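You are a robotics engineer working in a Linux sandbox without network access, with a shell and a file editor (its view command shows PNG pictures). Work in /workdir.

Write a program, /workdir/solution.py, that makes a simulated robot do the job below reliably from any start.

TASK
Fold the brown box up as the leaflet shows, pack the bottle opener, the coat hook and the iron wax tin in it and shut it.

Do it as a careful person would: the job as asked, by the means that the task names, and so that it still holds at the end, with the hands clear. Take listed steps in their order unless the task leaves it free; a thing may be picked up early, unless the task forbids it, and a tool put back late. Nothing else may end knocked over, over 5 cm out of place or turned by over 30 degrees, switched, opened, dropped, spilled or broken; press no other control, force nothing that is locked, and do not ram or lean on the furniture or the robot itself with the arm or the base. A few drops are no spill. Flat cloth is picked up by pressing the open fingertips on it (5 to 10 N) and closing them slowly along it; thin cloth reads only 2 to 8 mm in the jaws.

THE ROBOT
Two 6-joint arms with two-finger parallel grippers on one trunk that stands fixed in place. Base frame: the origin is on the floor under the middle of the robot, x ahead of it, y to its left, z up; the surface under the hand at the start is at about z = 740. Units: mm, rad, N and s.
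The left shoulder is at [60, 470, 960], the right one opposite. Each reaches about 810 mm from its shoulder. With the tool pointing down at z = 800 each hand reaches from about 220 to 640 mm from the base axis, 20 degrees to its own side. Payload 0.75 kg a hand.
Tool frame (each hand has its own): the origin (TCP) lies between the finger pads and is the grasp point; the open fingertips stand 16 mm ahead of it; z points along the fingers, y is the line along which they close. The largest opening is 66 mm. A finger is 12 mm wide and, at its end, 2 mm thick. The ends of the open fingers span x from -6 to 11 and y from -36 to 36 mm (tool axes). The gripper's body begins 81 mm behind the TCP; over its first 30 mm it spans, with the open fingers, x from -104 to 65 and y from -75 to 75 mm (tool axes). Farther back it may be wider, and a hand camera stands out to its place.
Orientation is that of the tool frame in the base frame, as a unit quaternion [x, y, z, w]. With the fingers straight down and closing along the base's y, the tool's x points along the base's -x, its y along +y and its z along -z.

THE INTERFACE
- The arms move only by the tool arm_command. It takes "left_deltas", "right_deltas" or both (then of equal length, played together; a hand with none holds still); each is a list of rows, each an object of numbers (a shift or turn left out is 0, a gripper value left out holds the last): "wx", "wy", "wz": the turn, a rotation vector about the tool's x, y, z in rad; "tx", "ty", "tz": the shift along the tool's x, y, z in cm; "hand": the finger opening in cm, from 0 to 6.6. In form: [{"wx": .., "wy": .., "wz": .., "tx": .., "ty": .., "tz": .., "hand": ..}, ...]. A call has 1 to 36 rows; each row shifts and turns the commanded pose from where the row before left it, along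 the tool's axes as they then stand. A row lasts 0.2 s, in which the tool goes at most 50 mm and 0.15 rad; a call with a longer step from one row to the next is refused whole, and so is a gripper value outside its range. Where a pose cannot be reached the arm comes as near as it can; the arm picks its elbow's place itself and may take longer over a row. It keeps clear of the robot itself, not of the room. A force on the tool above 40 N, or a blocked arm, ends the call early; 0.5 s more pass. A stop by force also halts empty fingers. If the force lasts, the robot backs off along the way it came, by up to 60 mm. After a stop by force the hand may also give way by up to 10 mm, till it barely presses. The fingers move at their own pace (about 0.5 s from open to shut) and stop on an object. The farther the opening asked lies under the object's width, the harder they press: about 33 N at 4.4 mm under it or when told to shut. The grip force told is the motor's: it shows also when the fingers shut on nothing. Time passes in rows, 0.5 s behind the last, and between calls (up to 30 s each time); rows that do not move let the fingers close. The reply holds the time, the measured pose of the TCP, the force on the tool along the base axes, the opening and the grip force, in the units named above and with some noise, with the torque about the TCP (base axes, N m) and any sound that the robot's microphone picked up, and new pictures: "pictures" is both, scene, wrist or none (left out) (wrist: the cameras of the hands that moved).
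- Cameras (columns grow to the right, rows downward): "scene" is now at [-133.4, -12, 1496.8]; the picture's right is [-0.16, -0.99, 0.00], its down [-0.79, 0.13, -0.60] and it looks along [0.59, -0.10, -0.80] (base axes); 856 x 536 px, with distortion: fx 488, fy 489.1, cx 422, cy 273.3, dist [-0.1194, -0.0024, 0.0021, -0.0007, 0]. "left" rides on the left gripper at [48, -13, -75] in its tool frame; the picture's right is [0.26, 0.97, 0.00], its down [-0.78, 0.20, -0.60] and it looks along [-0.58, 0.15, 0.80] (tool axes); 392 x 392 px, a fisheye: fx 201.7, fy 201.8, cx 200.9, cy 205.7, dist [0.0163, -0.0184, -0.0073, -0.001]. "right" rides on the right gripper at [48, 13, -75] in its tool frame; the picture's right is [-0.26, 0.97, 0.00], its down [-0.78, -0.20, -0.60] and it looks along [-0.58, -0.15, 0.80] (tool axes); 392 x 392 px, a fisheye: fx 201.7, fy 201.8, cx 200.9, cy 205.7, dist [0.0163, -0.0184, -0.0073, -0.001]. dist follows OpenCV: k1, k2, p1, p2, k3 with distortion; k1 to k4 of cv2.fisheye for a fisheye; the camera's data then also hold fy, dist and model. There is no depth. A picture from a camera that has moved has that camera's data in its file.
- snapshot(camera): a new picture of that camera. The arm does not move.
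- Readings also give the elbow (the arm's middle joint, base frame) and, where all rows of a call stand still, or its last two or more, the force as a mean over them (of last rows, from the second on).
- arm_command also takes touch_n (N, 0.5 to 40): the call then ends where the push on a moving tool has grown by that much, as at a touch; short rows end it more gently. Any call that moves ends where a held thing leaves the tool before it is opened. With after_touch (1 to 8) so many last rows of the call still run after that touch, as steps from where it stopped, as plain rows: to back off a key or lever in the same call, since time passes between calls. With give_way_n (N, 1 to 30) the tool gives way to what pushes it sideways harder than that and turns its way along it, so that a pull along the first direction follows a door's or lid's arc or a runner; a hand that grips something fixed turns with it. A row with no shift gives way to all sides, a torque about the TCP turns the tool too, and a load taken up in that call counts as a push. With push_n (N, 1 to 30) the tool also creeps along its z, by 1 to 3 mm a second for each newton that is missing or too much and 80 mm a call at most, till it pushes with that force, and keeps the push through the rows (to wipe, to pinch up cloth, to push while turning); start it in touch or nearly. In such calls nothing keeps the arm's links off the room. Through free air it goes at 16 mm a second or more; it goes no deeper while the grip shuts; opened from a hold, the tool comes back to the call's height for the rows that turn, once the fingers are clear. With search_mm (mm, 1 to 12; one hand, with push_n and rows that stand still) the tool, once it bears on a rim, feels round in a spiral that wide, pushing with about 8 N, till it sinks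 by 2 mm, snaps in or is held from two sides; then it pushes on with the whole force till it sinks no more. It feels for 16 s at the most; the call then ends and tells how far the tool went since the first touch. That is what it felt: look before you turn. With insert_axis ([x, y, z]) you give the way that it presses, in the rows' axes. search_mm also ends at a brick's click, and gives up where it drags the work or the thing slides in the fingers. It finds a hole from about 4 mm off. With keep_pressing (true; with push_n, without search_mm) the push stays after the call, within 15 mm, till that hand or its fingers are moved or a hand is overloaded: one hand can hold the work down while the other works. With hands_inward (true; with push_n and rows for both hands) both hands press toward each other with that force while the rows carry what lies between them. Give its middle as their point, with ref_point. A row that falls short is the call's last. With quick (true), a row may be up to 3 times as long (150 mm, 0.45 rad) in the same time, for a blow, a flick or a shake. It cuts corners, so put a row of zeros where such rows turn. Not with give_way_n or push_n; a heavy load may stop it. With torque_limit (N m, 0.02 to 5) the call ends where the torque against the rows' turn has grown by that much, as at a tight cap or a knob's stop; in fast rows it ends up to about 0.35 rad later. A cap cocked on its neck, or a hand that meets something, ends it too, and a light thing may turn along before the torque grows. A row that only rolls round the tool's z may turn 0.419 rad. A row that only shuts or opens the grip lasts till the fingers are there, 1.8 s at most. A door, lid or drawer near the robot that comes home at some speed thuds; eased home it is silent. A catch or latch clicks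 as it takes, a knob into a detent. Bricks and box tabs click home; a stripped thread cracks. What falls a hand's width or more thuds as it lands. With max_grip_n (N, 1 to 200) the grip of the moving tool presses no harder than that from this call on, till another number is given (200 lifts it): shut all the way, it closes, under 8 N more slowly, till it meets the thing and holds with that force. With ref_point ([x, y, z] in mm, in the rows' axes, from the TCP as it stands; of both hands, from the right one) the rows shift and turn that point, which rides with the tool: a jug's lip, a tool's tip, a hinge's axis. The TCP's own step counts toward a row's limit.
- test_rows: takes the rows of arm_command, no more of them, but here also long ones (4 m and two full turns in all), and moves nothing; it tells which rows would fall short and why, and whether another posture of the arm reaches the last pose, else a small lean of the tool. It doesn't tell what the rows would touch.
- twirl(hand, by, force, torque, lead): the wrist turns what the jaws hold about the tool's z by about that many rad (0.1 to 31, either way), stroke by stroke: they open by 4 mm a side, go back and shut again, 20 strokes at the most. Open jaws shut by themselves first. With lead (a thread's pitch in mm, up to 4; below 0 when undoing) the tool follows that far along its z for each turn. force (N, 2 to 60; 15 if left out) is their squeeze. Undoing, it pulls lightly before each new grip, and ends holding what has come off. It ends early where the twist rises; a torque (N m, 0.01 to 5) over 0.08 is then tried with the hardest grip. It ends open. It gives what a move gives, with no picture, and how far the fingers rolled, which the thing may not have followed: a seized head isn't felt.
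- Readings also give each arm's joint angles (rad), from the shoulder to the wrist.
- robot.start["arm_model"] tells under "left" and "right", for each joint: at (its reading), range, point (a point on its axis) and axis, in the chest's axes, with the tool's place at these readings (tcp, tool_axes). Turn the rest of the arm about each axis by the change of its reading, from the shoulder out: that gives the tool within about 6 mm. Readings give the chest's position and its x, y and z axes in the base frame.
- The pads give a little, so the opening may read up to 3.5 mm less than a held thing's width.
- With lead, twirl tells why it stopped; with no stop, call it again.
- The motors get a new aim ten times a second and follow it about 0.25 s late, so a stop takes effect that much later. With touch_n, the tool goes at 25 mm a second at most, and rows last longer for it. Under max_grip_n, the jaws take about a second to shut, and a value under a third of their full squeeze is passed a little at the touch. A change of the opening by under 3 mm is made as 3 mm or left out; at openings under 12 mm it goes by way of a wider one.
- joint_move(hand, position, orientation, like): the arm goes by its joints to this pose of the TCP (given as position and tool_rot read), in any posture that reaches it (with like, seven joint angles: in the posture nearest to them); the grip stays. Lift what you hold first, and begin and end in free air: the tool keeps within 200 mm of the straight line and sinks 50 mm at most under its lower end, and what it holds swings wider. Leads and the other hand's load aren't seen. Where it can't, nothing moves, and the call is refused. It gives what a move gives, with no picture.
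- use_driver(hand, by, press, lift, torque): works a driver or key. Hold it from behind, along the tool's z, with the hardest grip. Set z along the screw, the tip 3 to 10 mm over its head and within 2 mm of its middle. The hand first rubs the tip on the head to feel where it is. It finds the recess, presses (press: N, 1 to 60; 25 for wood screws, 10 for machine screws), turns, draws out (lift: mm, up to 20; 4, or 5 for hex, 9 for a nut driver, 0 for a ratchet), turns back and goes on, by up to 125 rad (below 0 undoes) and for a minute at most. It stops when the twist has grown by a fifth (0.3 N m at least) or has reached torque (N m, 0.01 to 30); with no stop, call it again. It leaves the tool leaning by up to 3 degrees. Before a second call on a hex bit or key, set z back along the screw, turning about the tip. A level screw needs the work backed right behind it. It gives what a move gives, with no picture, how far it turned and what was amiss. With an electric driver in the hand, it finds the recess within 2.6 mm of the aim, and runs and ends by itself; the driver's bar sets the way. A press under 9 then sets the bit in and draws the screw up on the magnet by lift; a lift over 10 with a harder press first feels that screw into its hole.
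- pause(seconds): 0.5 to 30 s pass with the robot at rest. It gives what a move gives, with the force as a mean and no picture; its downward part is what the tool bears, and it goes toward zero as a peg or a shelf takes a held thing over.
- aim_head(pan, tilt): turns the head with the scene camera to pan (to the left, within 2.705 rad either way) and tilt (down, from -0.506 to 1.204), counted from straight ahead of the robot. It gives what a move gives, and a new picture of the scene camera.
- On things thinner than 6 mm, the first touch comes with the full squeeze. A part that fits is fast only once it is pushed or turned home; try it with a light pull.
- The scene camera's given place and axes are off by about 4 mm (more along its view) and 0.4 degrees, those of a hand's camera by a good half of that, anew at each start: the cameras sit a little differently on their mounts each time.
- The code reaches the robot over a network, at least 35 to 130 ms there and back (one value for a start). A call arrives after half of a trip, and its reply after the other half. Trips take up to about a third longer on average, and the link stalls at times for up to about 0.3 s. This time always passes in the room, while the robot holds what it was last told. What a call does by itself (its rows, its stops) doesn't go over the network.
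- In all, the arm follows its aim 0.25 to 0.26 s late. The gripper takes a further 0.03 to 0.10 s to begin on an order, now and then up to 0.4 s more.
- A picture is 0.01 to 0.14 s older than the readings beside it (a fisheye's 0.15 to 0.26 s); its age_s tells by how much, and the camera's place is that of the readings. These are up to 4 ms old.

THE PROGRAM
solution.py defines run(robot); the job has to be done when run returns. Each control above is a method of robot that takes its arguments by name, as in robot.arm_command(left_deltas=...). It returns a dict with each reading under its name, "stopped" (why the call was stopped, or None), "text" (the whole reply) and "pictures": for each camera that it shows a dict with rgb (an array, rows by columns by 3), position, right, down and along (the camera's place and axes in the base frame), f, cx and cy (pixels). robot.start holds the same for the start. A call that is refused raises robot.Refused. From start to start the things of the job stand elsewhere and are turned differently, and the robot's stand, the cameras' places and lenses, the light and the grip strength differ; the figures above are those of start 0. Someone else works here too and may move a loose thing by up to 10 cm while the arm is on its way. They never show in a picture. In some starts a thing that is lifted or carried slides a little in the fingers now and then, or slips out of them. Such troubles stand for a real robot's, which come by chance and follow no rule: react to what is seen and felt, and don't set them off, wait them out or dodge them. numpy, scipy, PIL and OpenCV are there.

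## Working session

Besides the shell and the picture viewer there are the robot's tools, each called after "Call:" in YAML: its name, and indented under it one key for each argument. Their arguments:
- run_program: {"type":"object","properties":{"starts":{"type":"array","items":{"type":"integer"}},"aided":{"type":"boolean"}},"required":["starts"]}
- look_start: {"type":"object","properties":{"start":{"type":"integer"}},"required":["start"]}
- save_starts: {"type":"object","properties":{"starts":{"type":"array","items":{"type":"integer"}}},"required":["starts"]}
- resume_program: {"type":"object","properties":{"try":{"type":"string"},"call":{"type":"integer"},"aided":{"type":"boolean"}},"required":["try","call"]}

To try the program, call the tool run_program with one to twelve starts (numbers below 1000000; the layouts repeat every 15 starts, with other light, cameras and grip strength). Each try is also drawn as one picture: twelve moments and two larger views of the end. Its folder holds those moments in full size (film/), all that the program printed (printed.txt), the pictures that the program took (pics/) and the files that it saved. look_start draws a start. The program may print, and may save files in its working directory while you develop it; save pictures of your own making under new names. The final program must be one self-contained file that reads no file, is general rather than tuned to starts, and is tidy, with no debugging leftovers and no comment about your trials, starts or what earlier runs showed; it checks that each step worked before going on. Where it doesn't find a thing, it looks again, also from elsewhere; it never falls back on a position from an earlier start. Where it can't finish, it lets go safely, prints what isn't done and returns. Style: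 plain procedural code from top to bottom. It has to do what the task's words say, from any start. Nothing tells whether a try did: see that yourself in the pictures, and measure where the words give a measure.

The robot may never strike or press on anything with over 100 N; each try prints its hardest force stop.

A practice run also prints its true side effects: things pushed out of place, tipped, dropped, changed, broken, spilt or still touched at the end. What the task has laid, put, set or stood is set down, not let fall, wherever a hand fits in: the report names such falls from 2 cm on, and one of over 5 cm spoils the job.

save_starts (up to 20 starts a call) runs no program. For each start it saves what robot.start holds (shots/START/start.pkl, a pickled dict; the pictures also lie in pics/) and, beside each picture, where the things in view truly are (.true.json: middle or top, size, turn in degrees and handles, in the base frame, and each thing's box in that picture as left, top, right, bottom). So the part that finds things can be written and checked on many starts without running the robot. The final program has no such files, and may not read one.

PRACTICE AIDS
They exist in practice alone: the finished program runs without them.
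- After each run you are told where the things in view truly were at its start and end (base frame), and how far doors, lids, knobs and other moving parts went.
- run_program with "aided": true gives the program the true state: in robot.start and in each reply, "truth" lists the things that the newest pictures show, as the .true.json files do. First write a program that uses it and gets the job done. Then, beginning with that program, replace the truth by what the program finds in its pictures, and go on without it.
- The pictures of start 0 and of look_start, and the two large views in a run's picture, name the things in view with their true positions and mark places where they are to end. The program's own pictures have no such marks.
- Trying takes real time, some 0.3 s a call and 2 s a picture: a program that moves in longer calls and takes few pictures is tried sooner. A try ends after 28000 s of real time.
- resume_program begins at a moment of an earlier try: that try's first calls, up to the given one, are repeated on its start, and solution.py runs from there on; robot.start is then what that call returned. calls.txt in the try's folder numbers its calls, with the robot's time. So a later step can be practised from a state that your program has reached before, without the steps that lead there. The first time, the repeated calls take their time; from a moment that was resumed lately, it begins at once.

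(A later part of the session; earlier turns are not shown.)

```bash
cd /workdir; cat src/a_head.py src/b_arm.py
```

```text
"""Fold the brown mailer box as its leaflet shows, pack the three things in it and shut it.

Lengths are in mm and angles in degrees, but joint angles in rad. The box's frame has its origin on the
table under the middle of the floor; u runs along the front wall, away from the robot, and v toward the lid.
"""
from types import SimpleNamespace

import cv2
import numpy as np
from scipy.ndimage import map_coordinates
from scipy.spatial.transform import Rotation

TABLE = 740.0
CARD = 3.0
DOWN = np.diag([-1.0, 1.0, -1.0])

job = SimpleNamespace()
box = SimpleNamespace()
left = SimpleNamespace(name="left", side=1)
right = SimpleNamespace(name="right", side=-1)


class Trouble(Exception):
    """A step did not work."""


class Stopped(Trouble):
    """The robot ended a move early."""


# ---------------------------------------------------------------- geometry

def vec(*numbers):
    return np.array(numbers, float)


def spin(axis, rad):
    c, s = np.cos(rad), np.sin(rad)
    i, j = (axis + 1) % 3, (axis + 2) % 3
    turn = np.eye(3)
    turn[i, i] = turn[j, j] = c
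    turn[j, i], turn[i, j] = s, -s
    return turn


def about_x(degrees):
    return spin(0, np.radians(degrees))


def about_y(degrees):
    return spin(1, np.radians(degrees))


def about_z(degrees):
    return spin(2, np.radians(degrees))


def turned(degrees):
    """The rotation with this rotation vector."""
    return cv2.Rodrigues(np.radians(np.asarray(degrees, float)))[0]


def turn_between(axes, other):
    """The rotation vector (rad) from one orientation to another, in the first one's axes."""
    return Rotation.from_matrix(axes.T @ other).as_rotvec()


def blend(axes, other, part):
    return axes @ cv2.Rodrigues(part * turn_between(axes, other))[0]


def leaning(turn, to_x=0.0, to_y=0.0):
    """Fingers down and turned about the vertical, then the hand's top leant toward y and toward x."""
    return about_y(to_x) @ about_x(-to_y) @ about_z(turn) @ DOWN


# ---------------------------------------------------------------- the arms

ELBOW = vec(59.55, 0, 300)
UPPER_ARM, FOREARM, WRIST = np.linalg.norm(ELBOW), 300.0, 200.0
KINK = np.arctan2(ELBOW[0], ELBOW[2])
TOOL_AXES = np.array([[0.0, 0, 1], [0, 1, 0], [-1, 0, 0]])
REACH = 597.0
STIFFNESS = vec(60, 265, 227, 15, 40, 10) * 1000     # N mm / rad
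OPEN = 66.0
# An arm's errors: six joint zeros, the shoulder's place and lean, its camera's place and turn.
ERROR_SPREAD = vec(1, 0.8, 0.8, 3, 3, 3, 4, 4, 3, 0.3, 0.3, 1.5, 1.5, 1.5, 0.25, 0.25, 0.25)


def press(newtons):
    return vec(0, 0, -newtons)


def shoulder(arm):
    return vec(60, 470 * arm.side, 960)


def chain(q):
    """From the shoulder: the tool's place and axes, and a point and the axis of each joint."""
    waist = spin(2, q[0])
    upper = waist @ spin(1, q[1])
    fore = upper @ spin(1, q[2] - np.pi / 2)
    rolled = fore @ spin(0, q[3])
    hand = rolled @ spin(1, q[4]) @ spin(0, q[5])
    elbow = upper @ ELBOW
    wrist = elbow + FOREARM * fore[:, 0]
    points = np.array([np.zeros(3), np.zeros(3), elbow, wrist, wrist, wrist])
    axes = np.array([waist[:, 2], waist[:, 1], waist[:, 1], fore[:, 0], rolled[:, 1], hand[:, 0]])
    return wrist + WRIST * hand[:, 0], hand @ TOOL_AXES, points, axes


def unchain(place, axes):
    """The joint angles for a tool's pose given from the shoulder."""
    wrist = place - WRIST * axes[:, 2]
    span = min(np.linalg.norm(wrist), UPPER_ARM + FOREARM - 0.01)
    waist = np.arctan2(wrist[1], wrist[0])
    elbow = KINK + np.arccos((span ** 2 - UPPER_ARM ** 2 - FOREARM ** 2) / (2 * UPPER_ARM * FOREARM))
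    lift = (np.arctan2(np.hypot(wrist[0], wrist[1]), wrist[2]) - KINK
            - np.arccos((span ** 2 + UPPER_ARM ** 2 - FOREARM ** 2) / (2 * UPPER_ARM * span)))
    m = (spin(2, waist) @ spin(1, lift + elbow - np.pi / 2)).T @ axes @ TOOL_AXES.T
    return vec(waist, lift, elbow, np.arctan2(m[1, 0], -m[2, 0]), np.arccos(np.clip(m[0, 0], -1, 1)),
               np.arctan2(m[0, 1], m[0, 2]))


def told_pose(arm, q):
    """The tool's pose as the robot reckons it."""
    place, axes = chain(q)[:2]
    return place + shoulder(arm), axes


def true_pose(arm, q):
    place, axes = chain(q + np.radians(arm.error[:6]))[:2]
    lean = turned([*arm.error[9:11], 0])
    return shoulder(arm) + arm.error[6:9] + lean @ place, lean @ axes


def joints_for(arm, place, axes):
    """The joint readings at which the tool truly has this pose, or None if the arm cannot take it."""
    lean = turned([*arm.error[9:11], 0])
    place, axes = lean.T @ (place - shoulder(arm) - arm.error[6:9]), lean.T @ axes
    q = unchain(place, axes) - np.radians(arm.error[:6])
    if np.linalg.norm(place - WRIST * axes[:, 2]) > REACH or abs(q[3]) > 2.2 or not 0.12 < q[4] < 2.15 or abs(q[5]) > 2.98:
        return None
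    return q


def read_joints(arm):
    axes = Rotation.from_quat(job.reply[arm.name + "_tool_rot"]).as_matrix()
    return unchain(job.reply[arm.name + "_position"] - shoulder(arm), axes)


def read_gap(arm):
    return job.reply[arm.name + "_finger_gap"]


def fingertip(finger, gap):
    """In the tool's frame, the inner edge of a finger's end (finger -1 or 1) or the point between them (0)."""
    return vec(2.5, finger * gap / 2, 16)


def read_tip(arm, finger):
    place, axes = true_pose(arm, read_joints(arm))
    return place + axes @ fingertip(finger, read_gap(arm))


def tip_drop(axes):
    """How far the lowest corner of a leaning finger's end lies under its middle."""
    return 5.5 * abs(axes[2, 0]) + 2 * abs(axes[2, 1])


def tip_height(arm, q, finger, gap):
    place, axes = true_pose(arm, q)
    return (place + axes @ fingertip(finger, gap))[2] - tip_drop(axes) - TABLE


def home(arm):
    """Take the arm to its resting pose, from which its commanded pose is known."""
    place = vec(330, 400 * arm.side, 1000)
    job.reply = job.robot.joint_move(hand=arm.name, position=place.tolist(), orientation=[0, 1, 0, 0])
    arm.command = place, DOWN
    arm.q = arm.aim = unchain(place - shoulder(arm), DOWN)
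    arm.way, arm.trim, arm.push = np.zeros(6), np.zeros(3), np.zeros(3)
    arm.gap = read_gap(arm)


def softness(q, way, push, tip):
    """How far beyond q the joints' command has to lie: for the arm's weight, its friction and the push."""
    place, axes, points, joint_axes = chain(q)
    torque = lambda at, force: np.cross(joint_axes, at - points) @ force
    load = (torque(place - 108 * axes[:, 2], press(1)) + torque(points[3], press(0.56))
            + torque(points[2], press(0.94)) * vec(0, 1, 0, 0, 0, 0)) / 1000
    sag = vec(0, -1.7, -1.8, 0, 1.7, 0) - vec(0, 21.4, 19.5, 88, 62, 0) * load
    play = vec(5.7, 2.5, 6.3, 2, 1.3, 5) + vec(0, 11.2, 2.9, 0, 0, 0) * np.abs(load)
    return (sag + play * way) / 1000 + torque(place + axes @ tip, push) / STIFFNESS


def rows_to(arm, q, push, tip):
    """Rows that bring the soft joints to q while the tool's point `tip` presses with the force `push`."""
    place, axes = chain(q)[:2]
    aim = unchain(place + arm.trim, axes)
    arm.way = np.clip(arm.way + (aim - arm.aim) / 0.0007, -1, 1)
    arm.q, arm.aim, arm.push = q, aim, push
    begin, end = arm.command, told_pose(arm, aim + softness(aim, arm.way, push, tip))
    count = 1 + int(max(np.linalg.norm(end[0] - begin[0]) / 49, np.linalg.norm(turn_between(begin[1], end[1])) / 0.147))
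    rows = []
    for part in np.arange(1, count + 1) / count:
        place, axes = begin[0] + part * (end[0] - begin[0]), blend(begin[1], end[1], part)
        step = *turn_between(arm.command[1], axes), *(arm.command[1].T @ (place - arm.command[0]) / 10)
        rows.append(dict(zip(("wx", "wy", "wz", "tx", "ty", "tz"), map(float, step))))
        arm.command = place, axes
    return rows


def note(reply):
    job.reply = reply
    job.clicks += reply["text"].count("click")


def wait(seconds):
    note(job.robot.pause(seconds=seconds))


def send(arm, rows, **options):
    for first in range(0, len(rows), 36):
        note(job.robot.arm_command(**{arm.name + "_deltas": rows[first:first + 36]}, **options))
        if "left the tool" in (job.reply["stopped"] or "") and len(rows) - first <= 36:
            # Something slid out from between the fingers. That cut the call short and reset both arms' commands.
            for each in (left, right):
                note(job.robot.joint_move(hand=each.name, position=each.command[0].tolist(),
                                          orientation=Rotation.from_matrix(each.command[1]).as_quat().tolist()))
            note(job.robot.arm_command(**{arm.name + "_deltas": [dict(hand=float(arm.gap) / 10), {}]}))
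        if job.reply["stopped"] or "measured one" in job.reply["text"] or "out of reach" in job.reply["text"]:
            raise Stopped(f"the {arm.name} arm was stopped on its way")


def send_both(left_rows, right_rows):
    count = max(len(left_rows), len(right_rows))
    send(left, (left_rows + [{}] * count)[:count], right_deltas=(right_rows + [{}] * count)[:count])


def learn_trim(arm):
    """After a move through free air: make up for a part of what the hand fell short."""
    short = chain(arm.q)[0] - chain(read_joints(arm))[0]
    arm.trim = arm.trim + 0.4 * np.clip(short, -3, 3)


def plan(arm, stops, finger=0, pace=10.0):
    """Rows that lead a fingertip in straight lines, `pace` mm to the row, through stops that give any of
    its place `at`, the tool's `axes`, the `gap` and the force `push`."""
    place, axes = true_pose(arm, arm.q)
    now = dict(at=place + axes @ fingertip(finger, arm.gap), axes=axes, gap=arm.gap, push=arm.push)
    poses = []
    for stop in stops:
        goal = {**now, **stop}
        count = 1 + int(max(np.linalg.norm(goal["at"] - now["at"]) / pace, abs(goal["gap"] - now["gap"]) / max(pace, 3.01),
                            np.linalg.norm(turn_between(now["axes"], goal["axes"])) / min(0.125, 0.014 * pace)))
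        for part in np.arange(1, count + 1) / count:
            at, gap, push = (now[key] + part * (goal[key] - now[key]) for key in ("at", "gap", "push"))
            axes = blend(now["axes"], goal["axes"], part)
            q = joints_for(arm, at - axes @ fingertip(finger, gap), axes)
            if q is None:
                raise Trouble(f"the {arm.name} hand cannot reach {at.round()}")
            poses.append((q, push, gap))
        now = goal
    rows, sent_gap = [], arm.gap
    for q, push, gap in poses:
        rows += rows_to(arm, q, push, fingertip(finger, gap))
    # The fingers are quicker than the arm, so they get their orders one row later.
    if now["gap"] != arm.gap:
        rows.append({})
    for row, (_, _, gap) in zip(rows[-len(poses):], poses):
        if gap != sent_gap and (min(abs(gap - now["gap"]), abs(gap - sent_gap)) >= 3 or gap == now["gap"]):
            row["hand"], sent_gap = float(gap) / 10, gap
    arm.gap = now["gap"]
    return rows


def move(arm, *stops, finger=0, pace=10.0, **options):
    send(arm, plan(arm, stops, finger, pace), **options)


def swing(arm, at, axes, gap=None, finger=0):
    """Go through free air by the joints."""
    gap = arm.gap if gap is None else gap
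    begin, end = arm.q, joints_for(arm, at - axes @ fingertip(finger, gap), axes)
    if end is None:
        raise Trouble(f"the {arm.name} hand cannot reach {at.round()}")
    poses = [chain(begin + part * (end - begin))[:2] for part in np.linspace(0, 1, 11)]
    count = 1 + int(10 * max(max(np.linalg.norm(b[0] - a[0]) / 42, np.linalg.norm(turn_between(a[1], b[1])) / 0.135)
                             for a, b in zip(poses, poses[1:])))
    rows = []
    for part in [*np.arange(1, count) / count, 1 - 0.3 / count, 1]:
        rows += rows_to(arm, begin + part * (end - begin), np.zeros(3), np.zeros(3))
    if gap != arm.gap:
        rows[0]["hand"], arm.gap = float(gap) / 10, gap
    send(arm, rows)
    learn_trim(arm)


def least_lean(arm, poses, least=0):
    """The least lean toward the arm's own side at which it reaches all of poses(lean), each (fingertips' place, axes)."""
    for lean in range(least, 42, 2):
        if all(joints_for(arm, at - axes @ fingertip(0, 0) + vec(3, -5 * arm.side, 0), axes) is not None
               for at, axes in poses(lean * arm.side)):
            return lean * arm.side
    raise Trouble(f"the box is out of the {arm.name} hand's reach")


def rise(arm, by, **stop):
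    place, axes = true_pose(arm, arm.q)
    move(arm, dict(at=place + axes @ fingertip(0, 0) - by * axes[:, 2], push=np.zeros(3), **stop), pace=30)


def park(arm):
    at = vec(330, 400 * arm.side, 984)
    if np.linalg.norm(read_tip(arm, 0) - at) > 40:
        swing(arm, at, DOWN, OPEN)


def withdraw():
    """Let go of everything, draw both hands back and take them to their resting poses."""
    for arm in (right, left):
        height = job.reply[arm.name + "_position"][2] - TABLE
        back = [dict(tz=-2.5)] * int(np.clip((170 - height) / 25, 0, 5))
        note(job.robot.arm_command(**{arm.name + "_deltas": [dict(hand=min(read_gap(arm) + 24, OPEN) / 10), {}, {}] + back}))
    for arm in (right, left):
        home(arm)
```

```bash
cd /workdir; cat src/c_box.py src/d_see.py src/e_prep.py
```

```text
# ---------------------------------------------------------------- the box

HALF_LENGTH, HALF_WIDTH, WALL = 91.5, 76.6, 49.0
EAR_CREASE, WING_CREASE = 73.3, 87.0
LID_CREASE, FLAP_CREASE, TOP_CREASE, INNER_CREASE = 125.5, 268.5, -125.6, -132.4
SIDE_END, INNER_END, WING_END, FLAP_END = 140.0, -177.7, 126.8, 307.7


def make_panels():
    """For each panel: its parent, a point on its crease and the way across it, and its outline on the flat blank."""
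    def both_halves(points):
        return points + [(-u, v) for u, v in points[::-1]]

    panels = {
        "floor": (None, None, None, both_halves([(HALF_LENGTH, -HALF_WIDTH), (HALF_LENGTH, HALF_WIDTH)])),
        "front": ("floor", (0, -HALF_WIDTH), (0, -1), both_halves([(HALF_LENGTH, TOP_CREASE), (HALF_LENGTH, -HALF_WIDTH)])),
        "top": ("front", (0, TOP_CREASE), (0, -1), both_halves([(88, INNER_CREASE), (88, TOP_CREASE)])),
        "inner": ("top", (0, INNER_CREASE), (0, -1),
                  both_halves([(31.5, INNER_END), (33, -180.5), (67, -180.5), (68.5, INNER_END), (86, INNER_END), (88, INNER_CREASE)])),
        "back": ("floor", (0, HALF_WIDTH), (0, 1), both_halves([(HALF_LENGTH, HALF_WIDTH), (HALF_LENGTH, LID_CREASE)])),
        "lid": ("back", (0, LID_CREASE), (0, 1), both_halves([(WING_CREASE, LID_CREASE), (WING_CREASE, FLAP_CREASE)])),
        "flap": ("lid", (0, FLAP_CREASE), (0, 1), both_halves([(81, FLAP_CREASE), (70, FLAP_END)])),
    }
    for name, s in (("near", -1), ("far", 1)):
        side = [(HALF_LENGTH, -EAR_CREASE), (SIDE_END, -EAR_CREASE), (SIDE_END, EAR_CREASE), (HALF_LENGTH, EAR_CREASE)]
        ear = [(94.7, EAR_CREASE), (137.8, EAR_CREASE), (137.8, 110.5), (127.3, 130.3), (94.7, 130.3)]
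        wing = [(WING_CREASE, 130), (105, 141.7), (118, 158.5), (WING_END, 177), (WING_END, 246.7), (WING_CREASE, 260)]
        panels[name] = "floor", (s * HALF_LENGTH, 0), (s, 0), [(s * u, v) for u, v in side]
        panels[name + " wing"] = "lid", (s * WING_CREASE, 0), (s, 0), [(s * u, v) for u, v in wing]
        for end, t in (("front", -1), ("back", 1)):
            panels[f"{name} {end} ear"] = name, (0, t * EAR_CREASE), (0, t), [(s * u, t * v) for u, v in ear]
    return panels


def make_rims():
    """Points along the panels' outlines: the panel's number, the point, the way along, and whether it is a corner."""
    rows = []
    for number, (*_, outline) in enumerate(PANELS.values()):
        corners = np.array(outline, float)
        for a, b in zip(corners, np.roll(corners, -1, 0)):
            length = np.linalg.norm(b - a)
            for s in [0, *np.linspace(3, length - 3, max(0, int(length / 4) - 1))]:
                rows.append((number, *(a + (b - a) * s / length), *((b - a) / length), s == 0))
    rows = np.array(rows)
    return rows[:, 0].astype(int), rows[:, 1:3], rows[:, 3:5], rows[:, 5] > 0


PANELS = make_panels()
NUMBER = {name: number for number, name in enumerate(PANELS)}
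RIM_PANEL, RIM_POINT, RIM_WAY, RIM_CORNER = make_rims()


def panel_frames(folds):
    """Axes and origins that take the flat blank's points to where its panels stand."""
    axes, origins = [about_z(box.pose[2])], [vec(box.pose[0], box.pose[1], TABLE)]
    for (parent, crease, across, _), fold in zip(list(PANELS.values())[1:], folds[1:]):
        pivot, turn = vec(*crease, CARD / 2), turned(fold * vec(across[1], -across[0], 0))
        origins.append(origins[NUMBER[parent]] + axes[NUMBER[parent]] @ (pivot - turn @ pivot))
        axes.append(axes[NUMBER[parent]] @ turn)
    return np.array(axes), np.array(origins)


def rim_points():
    """The outlines' points on the card's outer and inner face, and their ways, in the base frame."""
    axes, origins = panel_frames(box.folds)
    axes = axes[RIM_PANEL]
    outer = origins[RIM_PANEL] + np.einsum("nij,nj->ni", axes[:, :, :2], RIM_POINT)
    return np.stack([outer, outer + CARD * axes[:, :, 2]]), np.einsum("nij,nj->ni", axes[:, :, :2], RIM_WAY)


def on_box(u, v, z):
    return vec(box.pose[0], box.pose[1], TABLE) + about_z(box.pose[2]) @ vec(u, v, z)


def box_axes(turn, to_u=0.0, to_v=0.0):
    return about_z(box.pose[2]) @ leaning(turn, to_u, to_v)


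def on_panel(name, u, v, off, folds):
    """Where a point of the flat blank lies, `off` mm off the card's outer face, with these creases folded anew."""
    axes, origins = panel_frames([folds.get(panel, fold) for panel, fold in zip(PANELS, box.folds)])
    return origins[NUMBER[name]] + axes[NUMBER[name]] @ vec(u, v, -off)


def fold_of(name):
    return box.folds[NUMBER[name]]


def set_folds(folds):
    for name, fold in folds.items():
        box.folds[NUMBER[name]] = fold


# ---------------------------------------------------------------- seeing

SCENE_SPREAD = vec(5, 5, 8, 0.5, 0.5, 0.5)


def make_view(picture, arm=None):
    """A picture with its camera, and maps of where it shows card and where the blue table."""
    smooth = cv2.GaussianBlur(picture["rgb"].astype(np.float32), (0, 0), 0.6)
    tone = (smooth[..., 0] - smooth[..., 2]) / (smooth[..., 0] + smooth[..., 2] + 20)
    bright = smooth.mean(2)
    return SimpleNamespace(
        arm=arm, q=read_joints(arm) if arm else None, rgb=smooth, tone=tone, bright=bright, card=(tone > 0.06) & (bright > 50),
        table=tone < -0.06 + 0.085 * np.clip((bright - 70) / 70, 0, 1),
        place=np.array(picture["position"], float), axes=np.array([picture[k] for k in ("right", "down", "along")], float).T,
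        focal=vec(picture["f"], picture["fy"]), middle=vec(picture["cx"], picture["cy"]), lens=picture["dist"])


def snapshot(arm=None):
    name = arm.name if arm else "scene"
    return make_view(job.robot.snapshot(camera=name)["pictures"][name], arm)


def look_from(arm, at, axes):
    swing(arm, at, axes, OPEN)
    wait(0.5)
    return snapshot(arm)


def camera(view):
    """Where the view's camera truly was."""
    place, axes, error = view.place, view.axes, job.scene_error
    if view.arm:
        (told_place, told_axes), (tool_place, tool_axes) = told_pose(view.arm, view.q), true_pose(view.arm, view.q)
        turn = tool_axes @ told_axes.T
        place, axes, error = tool_place + turn @ (place - told_place), turn @ axes, view.arm.error[11:]
    return place + axes @ error[:3], axes @ turned(error[3:])


def project(view, points):
    place, axes = camera(view)
    local, k = (points - place) @ axes, view.lens
    if view.arm:
        radius = np.linalg.norm(local[..., :2], axis=-1, keepdims=True) + 1e-9
        angle = np.minimum(np.arctan2(radius, local[..., 2:]), 1.3)
        flat = local[..., :2] / radius * angle * np.polyval([k[3], k[2], k[1], k[0], 1], angle ** 2)
    else:
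        x, y = local[..., 0] / local[..., 2], local[..., 1] / local[..., 2]
        r2 = np.minimum(x * x + y * y, 2.0)
        gain = np.polyval([k[4], k[1], k[0], 1], r2)
        flat = np.stack([x * gain + 2 * k[2] * x * y + k[3] * (r2 + 2 * x * x),
                         y * gain + 2 * k[3] * x * y + k[2] * (r2 + 2 * y * y)], -1)
    return flat * view.focal + view.middle


def sample(image, pixels, order=0):
    return map_coordinates(image.astype(np.float32, copy=False), [pixels[..., 1], pixels[..., 0]], order=order)


def silhouette(view):
    """The part of the picture that the box should cover."""
    mask, pixels = np.zeros(view.tone.shape, np.uint8), project(view, rim_points()[0])
    for number in range(len(PANELS)):
        outer, inner = np.round(16 * pixels[:, RIM_PANEL == number]).astype(np.int32)
        for face in (outer, inner, (outer + inner) // 2):
            cv2.fillPoly(mask, [face.copy()], 1, shift=4)
    return mask


def match_rims(view, reach):
    """Where the box's silhouette meets the table, within `reach` pixels of where it should:
    the outline's points (face and number), the pixels found and the ways out of the box."""
    points, ways = rim_points()
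    pixels = project(view, points)
    along = project(view, points[0] + ways) - pixels[0]
    out = along[:, ::-1] * vec(1, -1) / (np.linalg.norm(along, axis=1, keepdims=True) + 1e-9)
    mask, middle = silhouette(view), pixels.mean(0)
    clear = 2.5 + np.abs(((pixels[1] - middle) * out).sum(1, keepdims=True))
    ahead, behind = sample(mask, middle + clear * out), sample(mask, middle - clear * out)
    number = np.nonzero((ahead != behind) & ~RIM_CORNER & (np.linalg.norm(along, axis=1) > 0.15))[0]
    out = (out * (behind - ahead)[:, None])[number]
    face = (((pixels[1] - pixels[0])[number] * out).sum(1) > 0).astype(int)
    steps = np.arange(-reach - 3, reach + 3.1, 0.5)
    line = pixels[face, number][:, None] + steps[:, None] * out[:, None]
    tone = sample(view.tone, line, 1)
    fall, steps = tone[:, 4:-6] - tone[:, 6:-4], steps[5:-5]
    edge = (tone[:, :-10] > 0.05) & (tone[:, :-10] - tone[:, 10:] > 0.09) & (sample(view.table, line[:, 10:]) > 0)
    best = np.argmax(edge * fall * (1 - 0.5 * np.abs(steps) / (reach + 1)), 1)
    rows = np.nonzero((best > 0) & (best < len(steps) - 1))[0]
    before, peak, after = (fall[rows, best[rows] + k] for k in (-1, 0, 1))
    shift = steps[best[rows]] + 0.5 * np.clip(0.5 * (before - after) / np.minimum(before - 2 * peak + after, -1e-6), -1, 1)
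    return (face[rows], number[rows]), pixels[face, number][rows] + shift[:, None] * out[rows], out[rows]


def fit(views, unknowns, reaches, touches=()):
    """Adjust the unknowns, each (array, index, spread), till the box's silhouette fits the views and the
    touches, each (arm, joints, finger, gap), lie on the card. Gives the number of outline points that fit."""
    spread = vec(*(unknown[2] for unknown in unknowns))
    change = np.zeros(len(unknowns))

    def misses():
        points = rim_points()[0]
        return np.concatenate([[tip_height(*touch) - CARD for touch in touches]] +
                              [((project(view, points[which]) - found) * out).sum(1)
                               for view, (which, found, out) in zip(views, matches)])

    for reach in reaches:
        matches = [match_rims(view, reach) for view in views]
        miss, slopes = misses(), []
        for array, index, _ in unknowns:
            array[index] += 0.01
            slopes.append((misses() - miss) / 0.01)
            array[index] -= 0.01
        slopes, step, scale = np.array(slopes), np.zeros(len(unknowns)), 0.2 + 0.15 * reach
        for _ in range(4):
            weight = 1 / (scale ** 2 + (miss + step @ slopes) ** 2) / 6
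            weight[:len(touches)] = 8
            weighted = slopes * weight
            step = -np.linalg.solve(weighted @ slopes.T + np.diag(spread ** -2), weighted @ miss + change / spread ** 2)
        change += step
        for (array, index, _), by in zip(unknowns, step):
            array[index] += by
    return int((np.abs(misses()) < 0.8).sum())


def unknown(array, spreads):
    return [(array, index, spread) for index, spread in enumerate(spreads)]


def from_above(view, image, step, height, area):
    """The picture laid on a level area (least and most x, least and most y), with rows along x, and each cell's place."""
    x, y = np.meshgrid(np.arange(*area[:2], step), np.arange(*area[2:], step), indexing="ij")
    places = np.stack([x, y, np.full(x.shape, height)], -1)
    return sample(image, project(view, places), 1), places


def around(place, by):
    return place[0] - by, place[0] + by, place[1] - by, place[1] + by


def search_box(view):
    """Try the box's silhouette, turned every way, all over the table in the head's picture."""
    step, size, guess = 4.0, 81, box.pose[:2].copy()
    likeness, places = from_above(view, view.card.astype(np.float32) - view.table, step, TABLE, (60, 820, -560, 700))
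    likeness = cv2.copyMakeBorder(likeness, size, size - 1, size, size - 1, cv2.BORDER_CONSTANT)
    matches = []
    for turn in range(-75, 76, 3):
        box.pose[:] = *guess, turn
        shape = from_above(view, silhouette(view), step, TABLE, around(guess - 0.01, step * size - 0.1))[0]
        margin = cv2.dilate(shape, np.ones((9, 9), np.uint8)) - shape
        score = cv2.matchTemplate(likeness, shape - margin, cv2.TM_CCORR) / (shape.sum() + margin.sum())
        matches.append((score.max(), *places[np.unravel_index(score.argmax(), score.shape)][:2], turn))
    box.pose[:] = max(matches)[1:]


def scan_fold(views, name):
    """Take the angle of a crease at which the box's silhouette covers the most card and the least table."""
    scores = []
    for angle in range(0, 121, 4):
        set_folds({name: angle})
        masks = [silhouette(view) > 0 for view in views]
        scores.append(sum(view.card[mask].sum() - view.table[mask].sum() for view, mask in zip(views, masks)))
    set_folds({name: 4 * np.argmax(scores)})


def locate(*arms, folds=()):
    """Measure anew, from the head and these hands, where the box stands and how far the named creases are folded."""
    wait(0.5)
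    views, before, fits = [snapshot()] + [snapshot(arm) for arm in arms], box.folds.copy(), []
    for again in (False, True):
        if again:
            box.folds[:] = before
            search_box(views[0])
        count = fit(views, unknown(box.pose, (10, 10, 5)), (14, 9, 6, 4, 3, 2))
        if folds:
            for name in folds:
                scan_fold(views, name)
            count = fit(views, unknown(box.pose, (5, 5, 3)) + [(box.folds, NUMBER[name], 5) for name in folds], (5, 4, 3, 2))
        mask = silhouette(views[0]) > 0
        table, card = views[0].table[mask].mean(), views[0].card[mask].mean()
        dev("seen", count, f"{table:.3f} {card:.2f}", box.pose, *(f"{name}:{fold_of(name):.1f}" for name in folds))
        keep("seen", (views, box.pose, box.folds))
        if table < 0.1 and card > 0.25:
            fits.append((count, tuple(box.pose), tuple(box.folds)))
            if table < 0.022 and count > 70:
                break
    if not fits:
        box.folds[:] = before
        raise Trouble("the box is not to be seen")
    _, box.pose[:], box.folds[:] = max(fits)
    return views

# ---------------------------------------------------------------- getting ready

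# Poses over the blank for the left hand (mirrored for the right): x, y, height, turn, lean toward x and y.
SURVEY = [(340, 160, 120, 80, 0, 8), (400, 110, 100, 20, -18, 20), (330, 40, 80, -40, 15, 10), (400, 200, 90, -90, 12, -10),
          (390, 60, 120, -140, -15, 26), (350, 130, 70, -190, 0, 0), (420, 150, 60, -100, -25, 6)]


def touch_card(arm, at, axes, finger):
    """Feel for the card with one fingertip."""
    swing(arm, at + vec(0, 0, 40), axes, OPEN, finger)
    move(arm, dict(at=at + vec(0, 0, 12)), finger=finger)
    learn_trim(arm)
    for height in range(8, -14, -2):
        move(arm, dict(at=at + vec(0, 0, height)), finger=finger, pace=1.5)
        if read_tip(arm, finger)[2] - at[2] - height > 3:
            touch = arm, read_joints(arm), finger, read_gap(arm)
            rise(arm, 50)
            return touch
    raise Trouble(f"the {arm.name} hand does not feel the blank")


def check_unmoved():
    before = box.pose.copy()
    locate()
    if np.abs(box.pose - before).max() > 8:
        raise Trouble("the blank has been moved")


def survey(arm):
    """Learn where the hand truly is, from its camera's views of the flat blank and a touch."""
    arm.error[:] = 0
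    views = locate()
    for x, y, height, turn, to_x, to_y in SURVEY:
        at = vec(x, y if arm is left else 90 - 0.7 * y, TABLE + height)
        pose = lambda lean: [(at, leaning(turn * arm.side, to_x, lean))]
        views.append(look_from(arm, *pose(least_lean(arm, pose, to_y))[0]))
    rise(arm, 40)
    check_unmoved()
    unknowns = unknown(arm.error, ERROR_SPREAD)
    if arm is left:
        unknowns += unknown(box.pose, (10, 10, 3)) + unknown(job.scene_error, SCENE_SPREAD)
    fit(views, unknowns, (30, 30, 22, 15, 10, 6, 4, 3, 2))
    at = on_box(-50, 50 if arm is left else -150, CARD)
    pose = lambda lean: [(at, box_axes(-90 * arm.side, 8, lean))]
    touch = touch_card(arm, *pose(least_lean(arm, pose))[0], arm.side)
    park(arm)
    dev("touch", f"{tip_height(*touch):.1f}")
    count = fit(views, unknowns, (4, 3, 2, 2), [touch])
    dev("survey", f"{tip_height(*touch):.1f}", arm.error, box.pose, count)
    keep("survey_" + arm.name, (views, touch))
    check_unmoved()
    if count < 400:
        raise Trouble(f"the {arm.name} hand's pictures do not fit the blank")


def hold_down(arm, u, v, turn, least, force=18, height=CARD, poses=()):
    """Press the fingertips on card that lies level. Gives their places for these further poses of the box."""
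    way = [vec(x, y, TABLE) + about_z(yaw) @ vec(u, v, height) for x, y, yaw in (box.pose, *poses)]
    axes = leaning(turn, 0, least_lean(arm, lambda lean: [(at, leaning(turn, 0, lean)) for at in way], least))
    way = [at + vec(0, 0, tip_drop(axes)) for at in way]
    swing(arm, way[0] + vec(0, 0, 90), axes, 4.0)
    move(arm, dict(at=way[0] + vec(0, 0, 12)), pace=20)
    learn_trim(arm)
    move(arm, dict(at=way[0]), dict(push=press(force)), pace=4)
    return way


def let_up(arm):
    move(arm, dict(at=read_tip(arm, 0) + vec(0, 0, 4), push=press(0)))
    rise(arm, 90)


def drag_blank(x, y):
    """Press both hands on the flat blank, and slide it."""
    poses = np.linspace(box.pose, (x, y, 0), 35)[1:]
    park(right)
    ways = hold_down(left, 0, 150, 90, 0, 10, poses=poses), hold_down(right, 0, -150, -90, 10, 10, poses=poses)
    send_both(*(plan(arm, [dict(at=at, push=press(10) + 3 * (at - before) / np.linalg.norm(at - before))
                           for before, at in zip(way, way[1:])], pace=40) for arm, way in zip((left, right), ways)))
    box.pose[:] = x, y, 0
    let_up(right)
    park(right)
    let_up(left)


def carry_box(x, y):
    """Take the box by its near side, and slide it."""
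    def grip(fold):
        return dict(at=on_panel("near", -HALF_LENGTH - 26, 0, -CARD / 2, dict(near=fold)), axes=box_axes(-90))

    begin = grip(fold_of("near"))
    park(right)
    swing(left, begin["at"] + vec(0, 0, 75), begin["axes"], 44.0)
    move(left, begin, pace=20)
    learn_trim(left)
    move(left, dict(gap=0.0), max_grip_n=15)
    box.pose[:] = x, y, 0
    move(left, grip(90), pace=12)
    move(left, dict(gap=24.0))
    rise(left, 75)


def place_box(x, y, slack=12):
    """See that the box stands square at this place."""
    for _ in range(4):
        if np.linalg.norm(box.pose[:2] - (x, y)) < slack and abs(box.pose[2]) < slack / 3.5:
            return
        if fold_of("near") < 65:
            drag_blank(x, y)
        else:
            carry_box(x, y)
        locate(left)
    raise Trouble("the box does not slide to its place")
```

```bash
cd /workdir; cat src/f_fold.py src/g_shut.py src/i_run.py
```

```text
# ---------------------------------------------------------------- folding

def curl(name, along, length, stage):
    """Pin the level card inside a crease with one left finger, take the edge beyond the crease with the other one and
    roll the hand. Stage 0 lifts the panel, 1 squeezes it right over, 2 lays it flat."""
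    _, crease, (du, dv), _ = PANELS[name]
    pin, turn, fold = -(du + dv), -90 * abs(du), fold_of(name)
    roll = (36 if name == "top" else 47, 43, 34)[stage]
    inset = length + 6 if stage == 2 else min(62 - length * np.cos(np.radians(max(fold - 6, 0))), 22 if fold > 5 else 13)
    at = on_box(crease[0] - inset * du + along * abs(dv), crease[1] - inset * dv + along * abs(du), CARD)
    inward = about_z(box.pose[2]) @ vec(-du, -dv, 0)

    def rolled(angle, lean):
        return turned(about_z(box.pose[2]) @ vec(dv, -du, 0) * angle) @ box_axes(turn, -abs(lean * dv), lean * abs(du))

    def roll_hand(*stops, **options):
        left.gap = read_gap(left)
        move(left, *(dict(at=at, axes=rolled(angle, lean), **stop) for angle, stop in stops), finger=pin, **options)

    lean = least_lean(left, lambda lean: [(at - rolled(angle, lean) @ vec(0, 33 * pin, 0), rolled(angle, lean)) for angle in (-6, roll)])
    at[2] += 5.5 * np.sin(np.radians(abs(lean)))
    print('CURL', name, f'inset {inset:.0f} stage {stage} fold {fold:.0f} lean {lean}')
    swing(left, at + vec(0, 0, 85) - 5 * inward, rolled(5, lean), OPEN, pin)
    move(left, dict(at=at + vec(0, 0, 8) - 5 * inward, axes=rolled(-2.5, lean)), finger=pin, pace=20)
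    learn_trim(left)
    move(left, dict(at=at + vec(0, 0, 4)), finger=pin, pace=4)
    DEV.quiet, DEV.all = False, True
    move(left, dict(at=at), dict(push=press(19) + 2 * inward * (stage > 0)), finger=pin, pace=4)
    if stage == 0:
        # A flat panel's edge is only as high as the card is thick: the outer finger has to glide to it on the table.
        angle = -2.5
        for _ in range(3):
            drop = read_tip(left, pin)[2] - read_tip(left, -pin)[2]
            print('   tips', read_tip(left, pin)[2] - TABLE, read_tip(left, -pin)[2] - TABLE, round(angle, 1))
            if abs(drop - 2.9) > 0.2:
                angle += 0.8 * (drop - 2.9)
                move(left, dict(at=at, axes=rolled(angle, lean)), finger=pin)
        send(left, [dict(hand=(inset + length - 18) / 10)] + [{}] * 4, max_grip_n=10)
        roll_hand((angle + 3, {}), pace=1)
        roll_hand((6, dict(push=press(25) + inward)), pace=2)
        roll_hand((roll, dict(push=press(22) + inward)), pace=6)
    elif stage == 1:
        send(left, [dict(hand=(inset + 18) / 10)] + [{}] * 5, max_grip_n=6)
        roll_hand((roll / 2, {}), pace=4)
        roll_hand((roll, dict(push=press(16) + 2 * inward)), pace=4)
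        before = OPEN + 3
        while 10.5 < read_gap(left) < before - 2:
            before = read_gap(left)
            roll_hand((roll, dict(gap=max(before - 9, 7.5))), max_grip_n=10)
    else:
        roll_hand(*((angle, dict(gap=gap)) for angle, gap in ((14, 60), (29, 52), (34, 41), (31, 29), (17, 21))), pace=4, max_grip_n=15)
    wait((4, 8, 1.5)[stage])
    dev("held")
    DEV.quiet, DEV.all = True, False
    left.gap = read_gap(left)
    move(left, dict(at=at, push=press(7)), dict(gap=OPEN), dict(axes=rolled(roll / 2, lean), at=at + vec(0, 0, 8), push=press(0)),
         finger=pin, pace=7, max_grip_n=15)
    rise(left, 90)


def fold_over(name, along, length, goal, place):
    """With the box at this place, curl a panel in strokes till it stays folded by `goal` degrees."""
    for stroke in range(12):
        if fold_of(name) < goal:
            locate(left, folds=[name])
        fold = fold_of(name)
        if fold >= goal:
            return
        place_box(*place, 28 if stroke else 14)
        curl(name, along + 4 * ((stroke + 1) % 3 - 1), length, int(fold > 25 and goal > 50) + int(fold > 62 and goal > 85))
    raise Trouble(f"the {name} panel does not stay folded")


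def fold_ear(s, t, furthest):
    """Take an ear between the fingers, turn it in far beyond square and let it set."""
    side = "far" if s > 0 else "near"
    name = f"{side} {'back' if t > 0 else 'front'} ear"
    tilt, rest = 90, 0.63 * (furthest - 10)
    if fold_of(name) >= rest:
        return

    def pose(angle, tilt, lean):
        at = on_panel(name, s * (HALF_LENGTH + 30), t * (EAR_CREASE + 42), -CARD / 2, {name: angle, side: tilt})
        return at, box_axes(s * t * (angle - 90), 0, lean)

    def reached(angle, tilt):
        return dict(zip(("at", "axes"), pose(angle, tilt, least_lean(left, lambda lean: [pose(angle, tilt, lean)]))))

    begin = reached(fold_of(name), fold_of(side))
    way = [reached(angle, tilt) for angle in np.linspace(fold_of(name), furthest, 11)]
    swing(left, begin["at"] - 60 * begin["axes"][:, 2], begin["axes"], 46.0)
    move(left, begin, pace=20)
    learn_trim(left)
    move(left, dict(gap=0.0), max_grip_n=12)
    caught = read_gap(left) > 1.2
    move(left, *way, pace=9)
    wait(7)
    dev("ear", read_gap(left))
    move(left, *(reached(angle, 90) for angle in np.linspace(furthest, rest, 6)[1:]), pace=9)
    move(left, dict(gap=20.0))
    rise(left, 60)
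    if not caught:
        raise Trouble(f"the {name} was missed")
    set_folds({name: rest})


def reach_in(arm, at, axes, gap, finger, back):
    """Bring a fingertip down beside its place, `back` mm (box axes) from it, and then to it."""
    before = at + about_z(box.pose[2]) @ vec(*back)
    swing(arm, before + vec(0, 0, 85), axes, gap, finger)
    move(arm, dict(at=before + vec(0, 0, 8)), finger=finger, pace=20)
    learn_trim(arm)
    move(arm, dict(at=before), dict(at=at), finger=finger, pace=4)


def roll_front():
    """Push the front wall upright, roll the inner wall over the ears with the upper finger and squeeze the two together."""
    def straddle(v, height, inner_v, inner_height, force):
        span = vec(inner_v - v, inner_height - height)
        roll = np.degrees(np.arctan2(span[1], span[0]))
        return dict(at=on_box(0, v, height), axes=box_axes(0, lean * max(1 - roll / 45, 0), -roll), gap=np.linalg.norm(span),
                    push=press(force) + about_z(box.pose[2]) @ vec(0, 1, 0))

    lean = least_lean(right, lambda lean: [(on_box(0, 12 - HALF_WIDTH, 15), box_axes(0, lean, 0))])
    begin = straddle(-165, 33, -140, 76, 0)
    reach_in(right, begin["at"], begin["axes"], begin["gap"], -1, (0, -30, 0))
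    move(right, *(straddle(*stop) for stop in ((-150, 35, -125, 79, 0), (-130, 38, -105, 85, 0), (-108, 38, -84, 88, 0),
                                              (-92, 36, -66, 86, 0.3), (-85, 36, -51, 78, 0.6))), finger=-1, pace=4, max_grip_n=20)
    for stop in ((-83, 36, -42, 67, 1), (-81.5, 35, -38, 53, 1.5), (-80.5, 30, -37, 39, 2.5), (-80, 25, -40, 29, 3), (-79.5, 20, -45.5, 21, 3),
                 (-79, 15, -54, 15, 3)):
        move(right, straddle(*stop), finger=-1, pace=4)
    move(right, dict(gap=4), max_grip_n=40)
    # Rocking the hand walks the tabs over the floor to their slots.
    for roll in (6, -3) * 5:
        right.gap = read_gap(right)
        if right.gap < 9.5:
            break
        move(right, dict(at=on_box(0, -HALF_WIDTH - 2.5, 15), axes=box_axes(0, lean, -roll), push=press(1)), finger=-1, pace=4)
    # The grip is eased, and the inner finger strokes the tabs down into the slots.
    move(right, dict(at=on_box(0, -HALF_WIDTH - 2.5, 15), axes=box_axes(0, lean, 0), push=press(1)), finger=-1, pace=4)
    wait(2)
    send(right, [dict(hand=0)] + [{}] * 6, max_grip_n=8)
    move(right, dict(at=on_box(0, -HALF_WIDTH - 2.5, 10), push=press(8)), finger=-1, pace=2)
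    move(right, dict(at=on_box(0, -HALF_WIDTH - 2.5, 6), push=press(12)), finger=-1, pace=2)
    dev("held")
    right.gap = read_gap(right)
    move(right, dict(push=press(0)), dict(gap=min(right.gap + 18, OPEN)), max_grip_n=20)
    rise(right, 80)


def fold_sides():
    fold_over("near", 10, 48.5, 74, (392, 190))
    fold_over("far", 10, 48.5, 74, (365, 215))


def fold_ears():
    """The front and rear wall can only rise past ears that stay square by themselves."""
    locate(left)
    place_box(372, 115)
    for s in (1, -1):
        hold_down(right, -45 * s, -168, -90, 30)
        fold_ear(s, -1, 148)
        fold_ear(s, 1, 158)
        let_up(right)
    park(right)


def raise_front():
    """Curl the inner wall's edge off the table, slide a finger under it and stand the whole wall up."""
    fold_over("top", 5, 52, 11, (365, 170))
    place_box(365, 170, 28)
    hold_down(left, 0, 30, 90, 30)
    way = [on_box(0, -155, 12), on_box(0, -140, 26)] + [on_panel("front", 0, -HALF_WIDTH - 58, 0, dict(front=angle)) for angle in range(40, 91, 10)]
    DEV.quiet, DEV.all = False, True
    reach_in(right, on_box(0, -166, 3.5), box_axes(0, 0, -45), OPEN, -1, (0, -26, 0))
    for at in way:
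        move(right, dict(at=at, push=about_z(box.pose[2]) @ vec(0, 1.2, 0)), finger=-1, pace=5)
    wait(5)
    DEV.quiet, DEV.all = True, False
    move(right, *(dict(at=at, push=press(0)) for at in way[:1:-1]), finger=-1)
    rise(right, 80)
    park(right)
    let_up(left)
    set_folds(dict(front=50))
    locate(left, folds=["front"])
    if fold_of("front") < 30:
        set_folds(dict(top=0))
        raise Trouble("the front wall does not stay up")


def lock_front():
    locate(left)
    place_box(368, 100)
    hold_down(left, 0, 42, 90, 30)
    job.clicks = 0
    DEV.quiet, DEV.all = False, True
    roll_front()
    if job.clicks < 2:
        hold_down(right, 0, -73, -90, 20, 15, WALL + 3.5)
        wait(3)
        let_up(right)
    DEV.quiet, DEV.all = True, False
    park(right)
    let_up(left)
    set_folds({"front": 90, "top": 82, "inner": 97, "near": 89, "far": 89, "near front ear": 90, "far front ear": 90})
    locate(left, folds=["front"])
    if not job.clicks or fold_of("front") < 80:
        set_folds(dict(front=52, top=52, inner=60))
        raise Trouble("the front wall's tabs are not home")
    set_folds(dict(front=90))


def crease_lid():
    # The flap is only half folded: its spring is what keeps the lid shut.
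    fold_over("flap", 0, 39.2, 34, (385, 70))
    fold_over("near wing", 212, 39.8, 89, (385, 70))
    fold_over("far wing", 212, 39.8, 89, (367, 55))


def raise_lid():
    """Take the lid by its flap and lift it till the back wall stands."""
    def grip(lift):
        folds = dict(back=0.72 * lift, lid=0.28 * lift, flap=min(max(fold_of("flap"), 55), 138 - lift))
        return dict(at=on_panel("flap", 0, FLAP_CREASE + 18, -CARD / 2, folds), push=vec(0, 0, lift / 50),
                    axes=box_axes(0, 0, 90 - lift - folds["flap"]) @ about_y(-12))

    locate(left)
    place_box(365, 90)
    park(left)
    hold_down(right, 0, 18, -90, 36, 15)
    begin, way = grip(0), [grip(lift) for lift in range(10, 101, 10)]
    swing(left, begin["at"] - 70 * begin["axes"][:, 2], begin["axes"], 30.0)
    move(left, begin, pace=20)
    learn_trim(left)
    move(left, dict(gap=0.0), max_grip_n=15)
    move(left, *way, pace=12)
    wait(6)
    dev("held")
    move(left, *way[:3:-1], pace=12)
    move(left, dict(gap=30.0, push=press(0)))
    rise(left, 70)
    park(left)
    let_up(right)
    park(right)
    set_folds(dict(back=40))
    locate(folds=["back"])
    if fold_of("back") < 25:
        raise Trouble("the rear wall does not stay up")


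def shut_lid():
    """The left hand backs the rear wall and tips the lid over; the right one steadies the box, then tucks the flap in."""
    locate(folds=["back", "lid"])
    place_box(*PACKING_PLACE)
    park(left)
    forward = about_z(box.pose[2]) @ vec(0, -1, 0)
    DEV.quiet = False
    reach_in(right, on_box(0, -HALF_WIDTH - 6, 38), box_axes(-90, 0, -40), 50.0, 0, (0, -12, 0))
    swing(left, on_box(0, 280, 170), box_axes(0, 0, 70), OPEN, 1)
    move(left, dict(at=on_box(0, 270, 35)), dict(at=on_box(0, 220, 35)), finger=1, pace=25)
    learn_trim(left)
    heel = on_box(0, HALF_WIDTH + 2, 35)
    for v in (160, 120, 100):
        move(left, dict(at=on_box(0, v, 35)), finger=1, pace=8)
    move(left, dict(at=heel, push=2.5 * forward), finger=1, pace=8)
    for roll in (62, 54, 46, 38):
        move(left, dict(at=heel, axes=box_axes(0, 0, roll), push=1.5 * forward + press(1.5)), finger=1, pace=4)
    move(left, dict(push=press(1.5)), finger=1)
    move(right, dict(at=on_box(0, -118, 41)), dict(at=on_box(0, -118, 125)), dict(at=on_box(0, -85, 128)), pace=15)
    learn_trim(right)
    for lid, flap in ((63, 60), (63, 75), (63, 90), (64, 102), (67, 107), (70, 108), (73, 108), (76, 107), (79, 104), (82, 100)):
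        folds = dict(back=90, lid=lid, flap=flap)
        at, force = on_panel("flap", 0, FLAP_CREASE + 22, 4.2, folds), 0.062 * (flap - 50)
        inward = (on_panel("flap", 0, FLAP_CREASE + 22, 3.2, folds) - at) * force
        send_both(plan(left, [dict(at=heel, axes=box_axes(0, 0, 38 - (lid - 63) / 1.15), push=press(1.5) + (0.5 + force) * forward)], 1, 4),
                  plan(right, [dict(at=vec(*at[:2], max(at[2] - 3.5, TABLE + 58)), push=inward)], 0, 6))
    move(left, dict(push=press(1.5) + forward), finger=1)
    move(right, dict(at=on_box(0, -90, 62), push=press(0)), dict(at=on_box(0, -90, 95)), dict(at=on_box(0, -52, 95)), pace=15)
    move(right, dict(at=on_box(0, -52, 56)), dict(push=press(8)), pace=4)
    move(left, dict(at=heel + vec(0, 0, 8) - 10 * forward, push=press(0)), finger=1)
    rise(left, 90)
    park(left)
    wait(8)
    let_up(right)
    park(right)
    set_folds(dict(back=88, lid=93, flap=86))
    wait(5)
    locate(folds=["lid"])
    if fold_of("lid") < 84:
        set_folds(dict(back=48, lid=52, flap=55))
        raise Trouble("the lid does not stay shut")


# ---------------------------------------------------------------- the job

def get_ready():
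    for arm in (left, right):
        home(arm)
    note(job.robot.aim_head(pan=0.05, tilt=0.98))
    search_box(snapshot())


STEPS = [("finding the blank", get_ready), ("gauging the left hand", lambda: survey(left)), ("gauging the right hand", lambda: survey(right)),
         ("folding the sides", fold_sides), ("folding the ears", fold_ears), ("raising the front wall", raise_front),
         ("locking the front wall", lock_front), ("folding the flap and wings", crease_lid),
         ("raising the rear wall", raise_lid), ("packing the things", pack_things), ("shutting the lid", shut_lid)]


def work(first):
    for number, (what, step) in list(enumerate(STEPS))[first:]:
        if what == DEV.stop: return
        for _ in range(1 if what == DEV.once else 6):
            try:
                step()
                break
            except (Trouble, job.robot.Refused) as trouble:
                print(f"Trouble in {what}: {trouble}")
                dev("where", [f'{f.name}:{f.lineno}' for f in traceback.extract_tb(trouble.__traceback__)][1:])
                withdraw()
        else:
            print("Not done:", ", ".join(what for what, _ in STEPS[number:]))
            return
        mark(str(number + 1))
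    print("The box is folded, packed and shut.")
```

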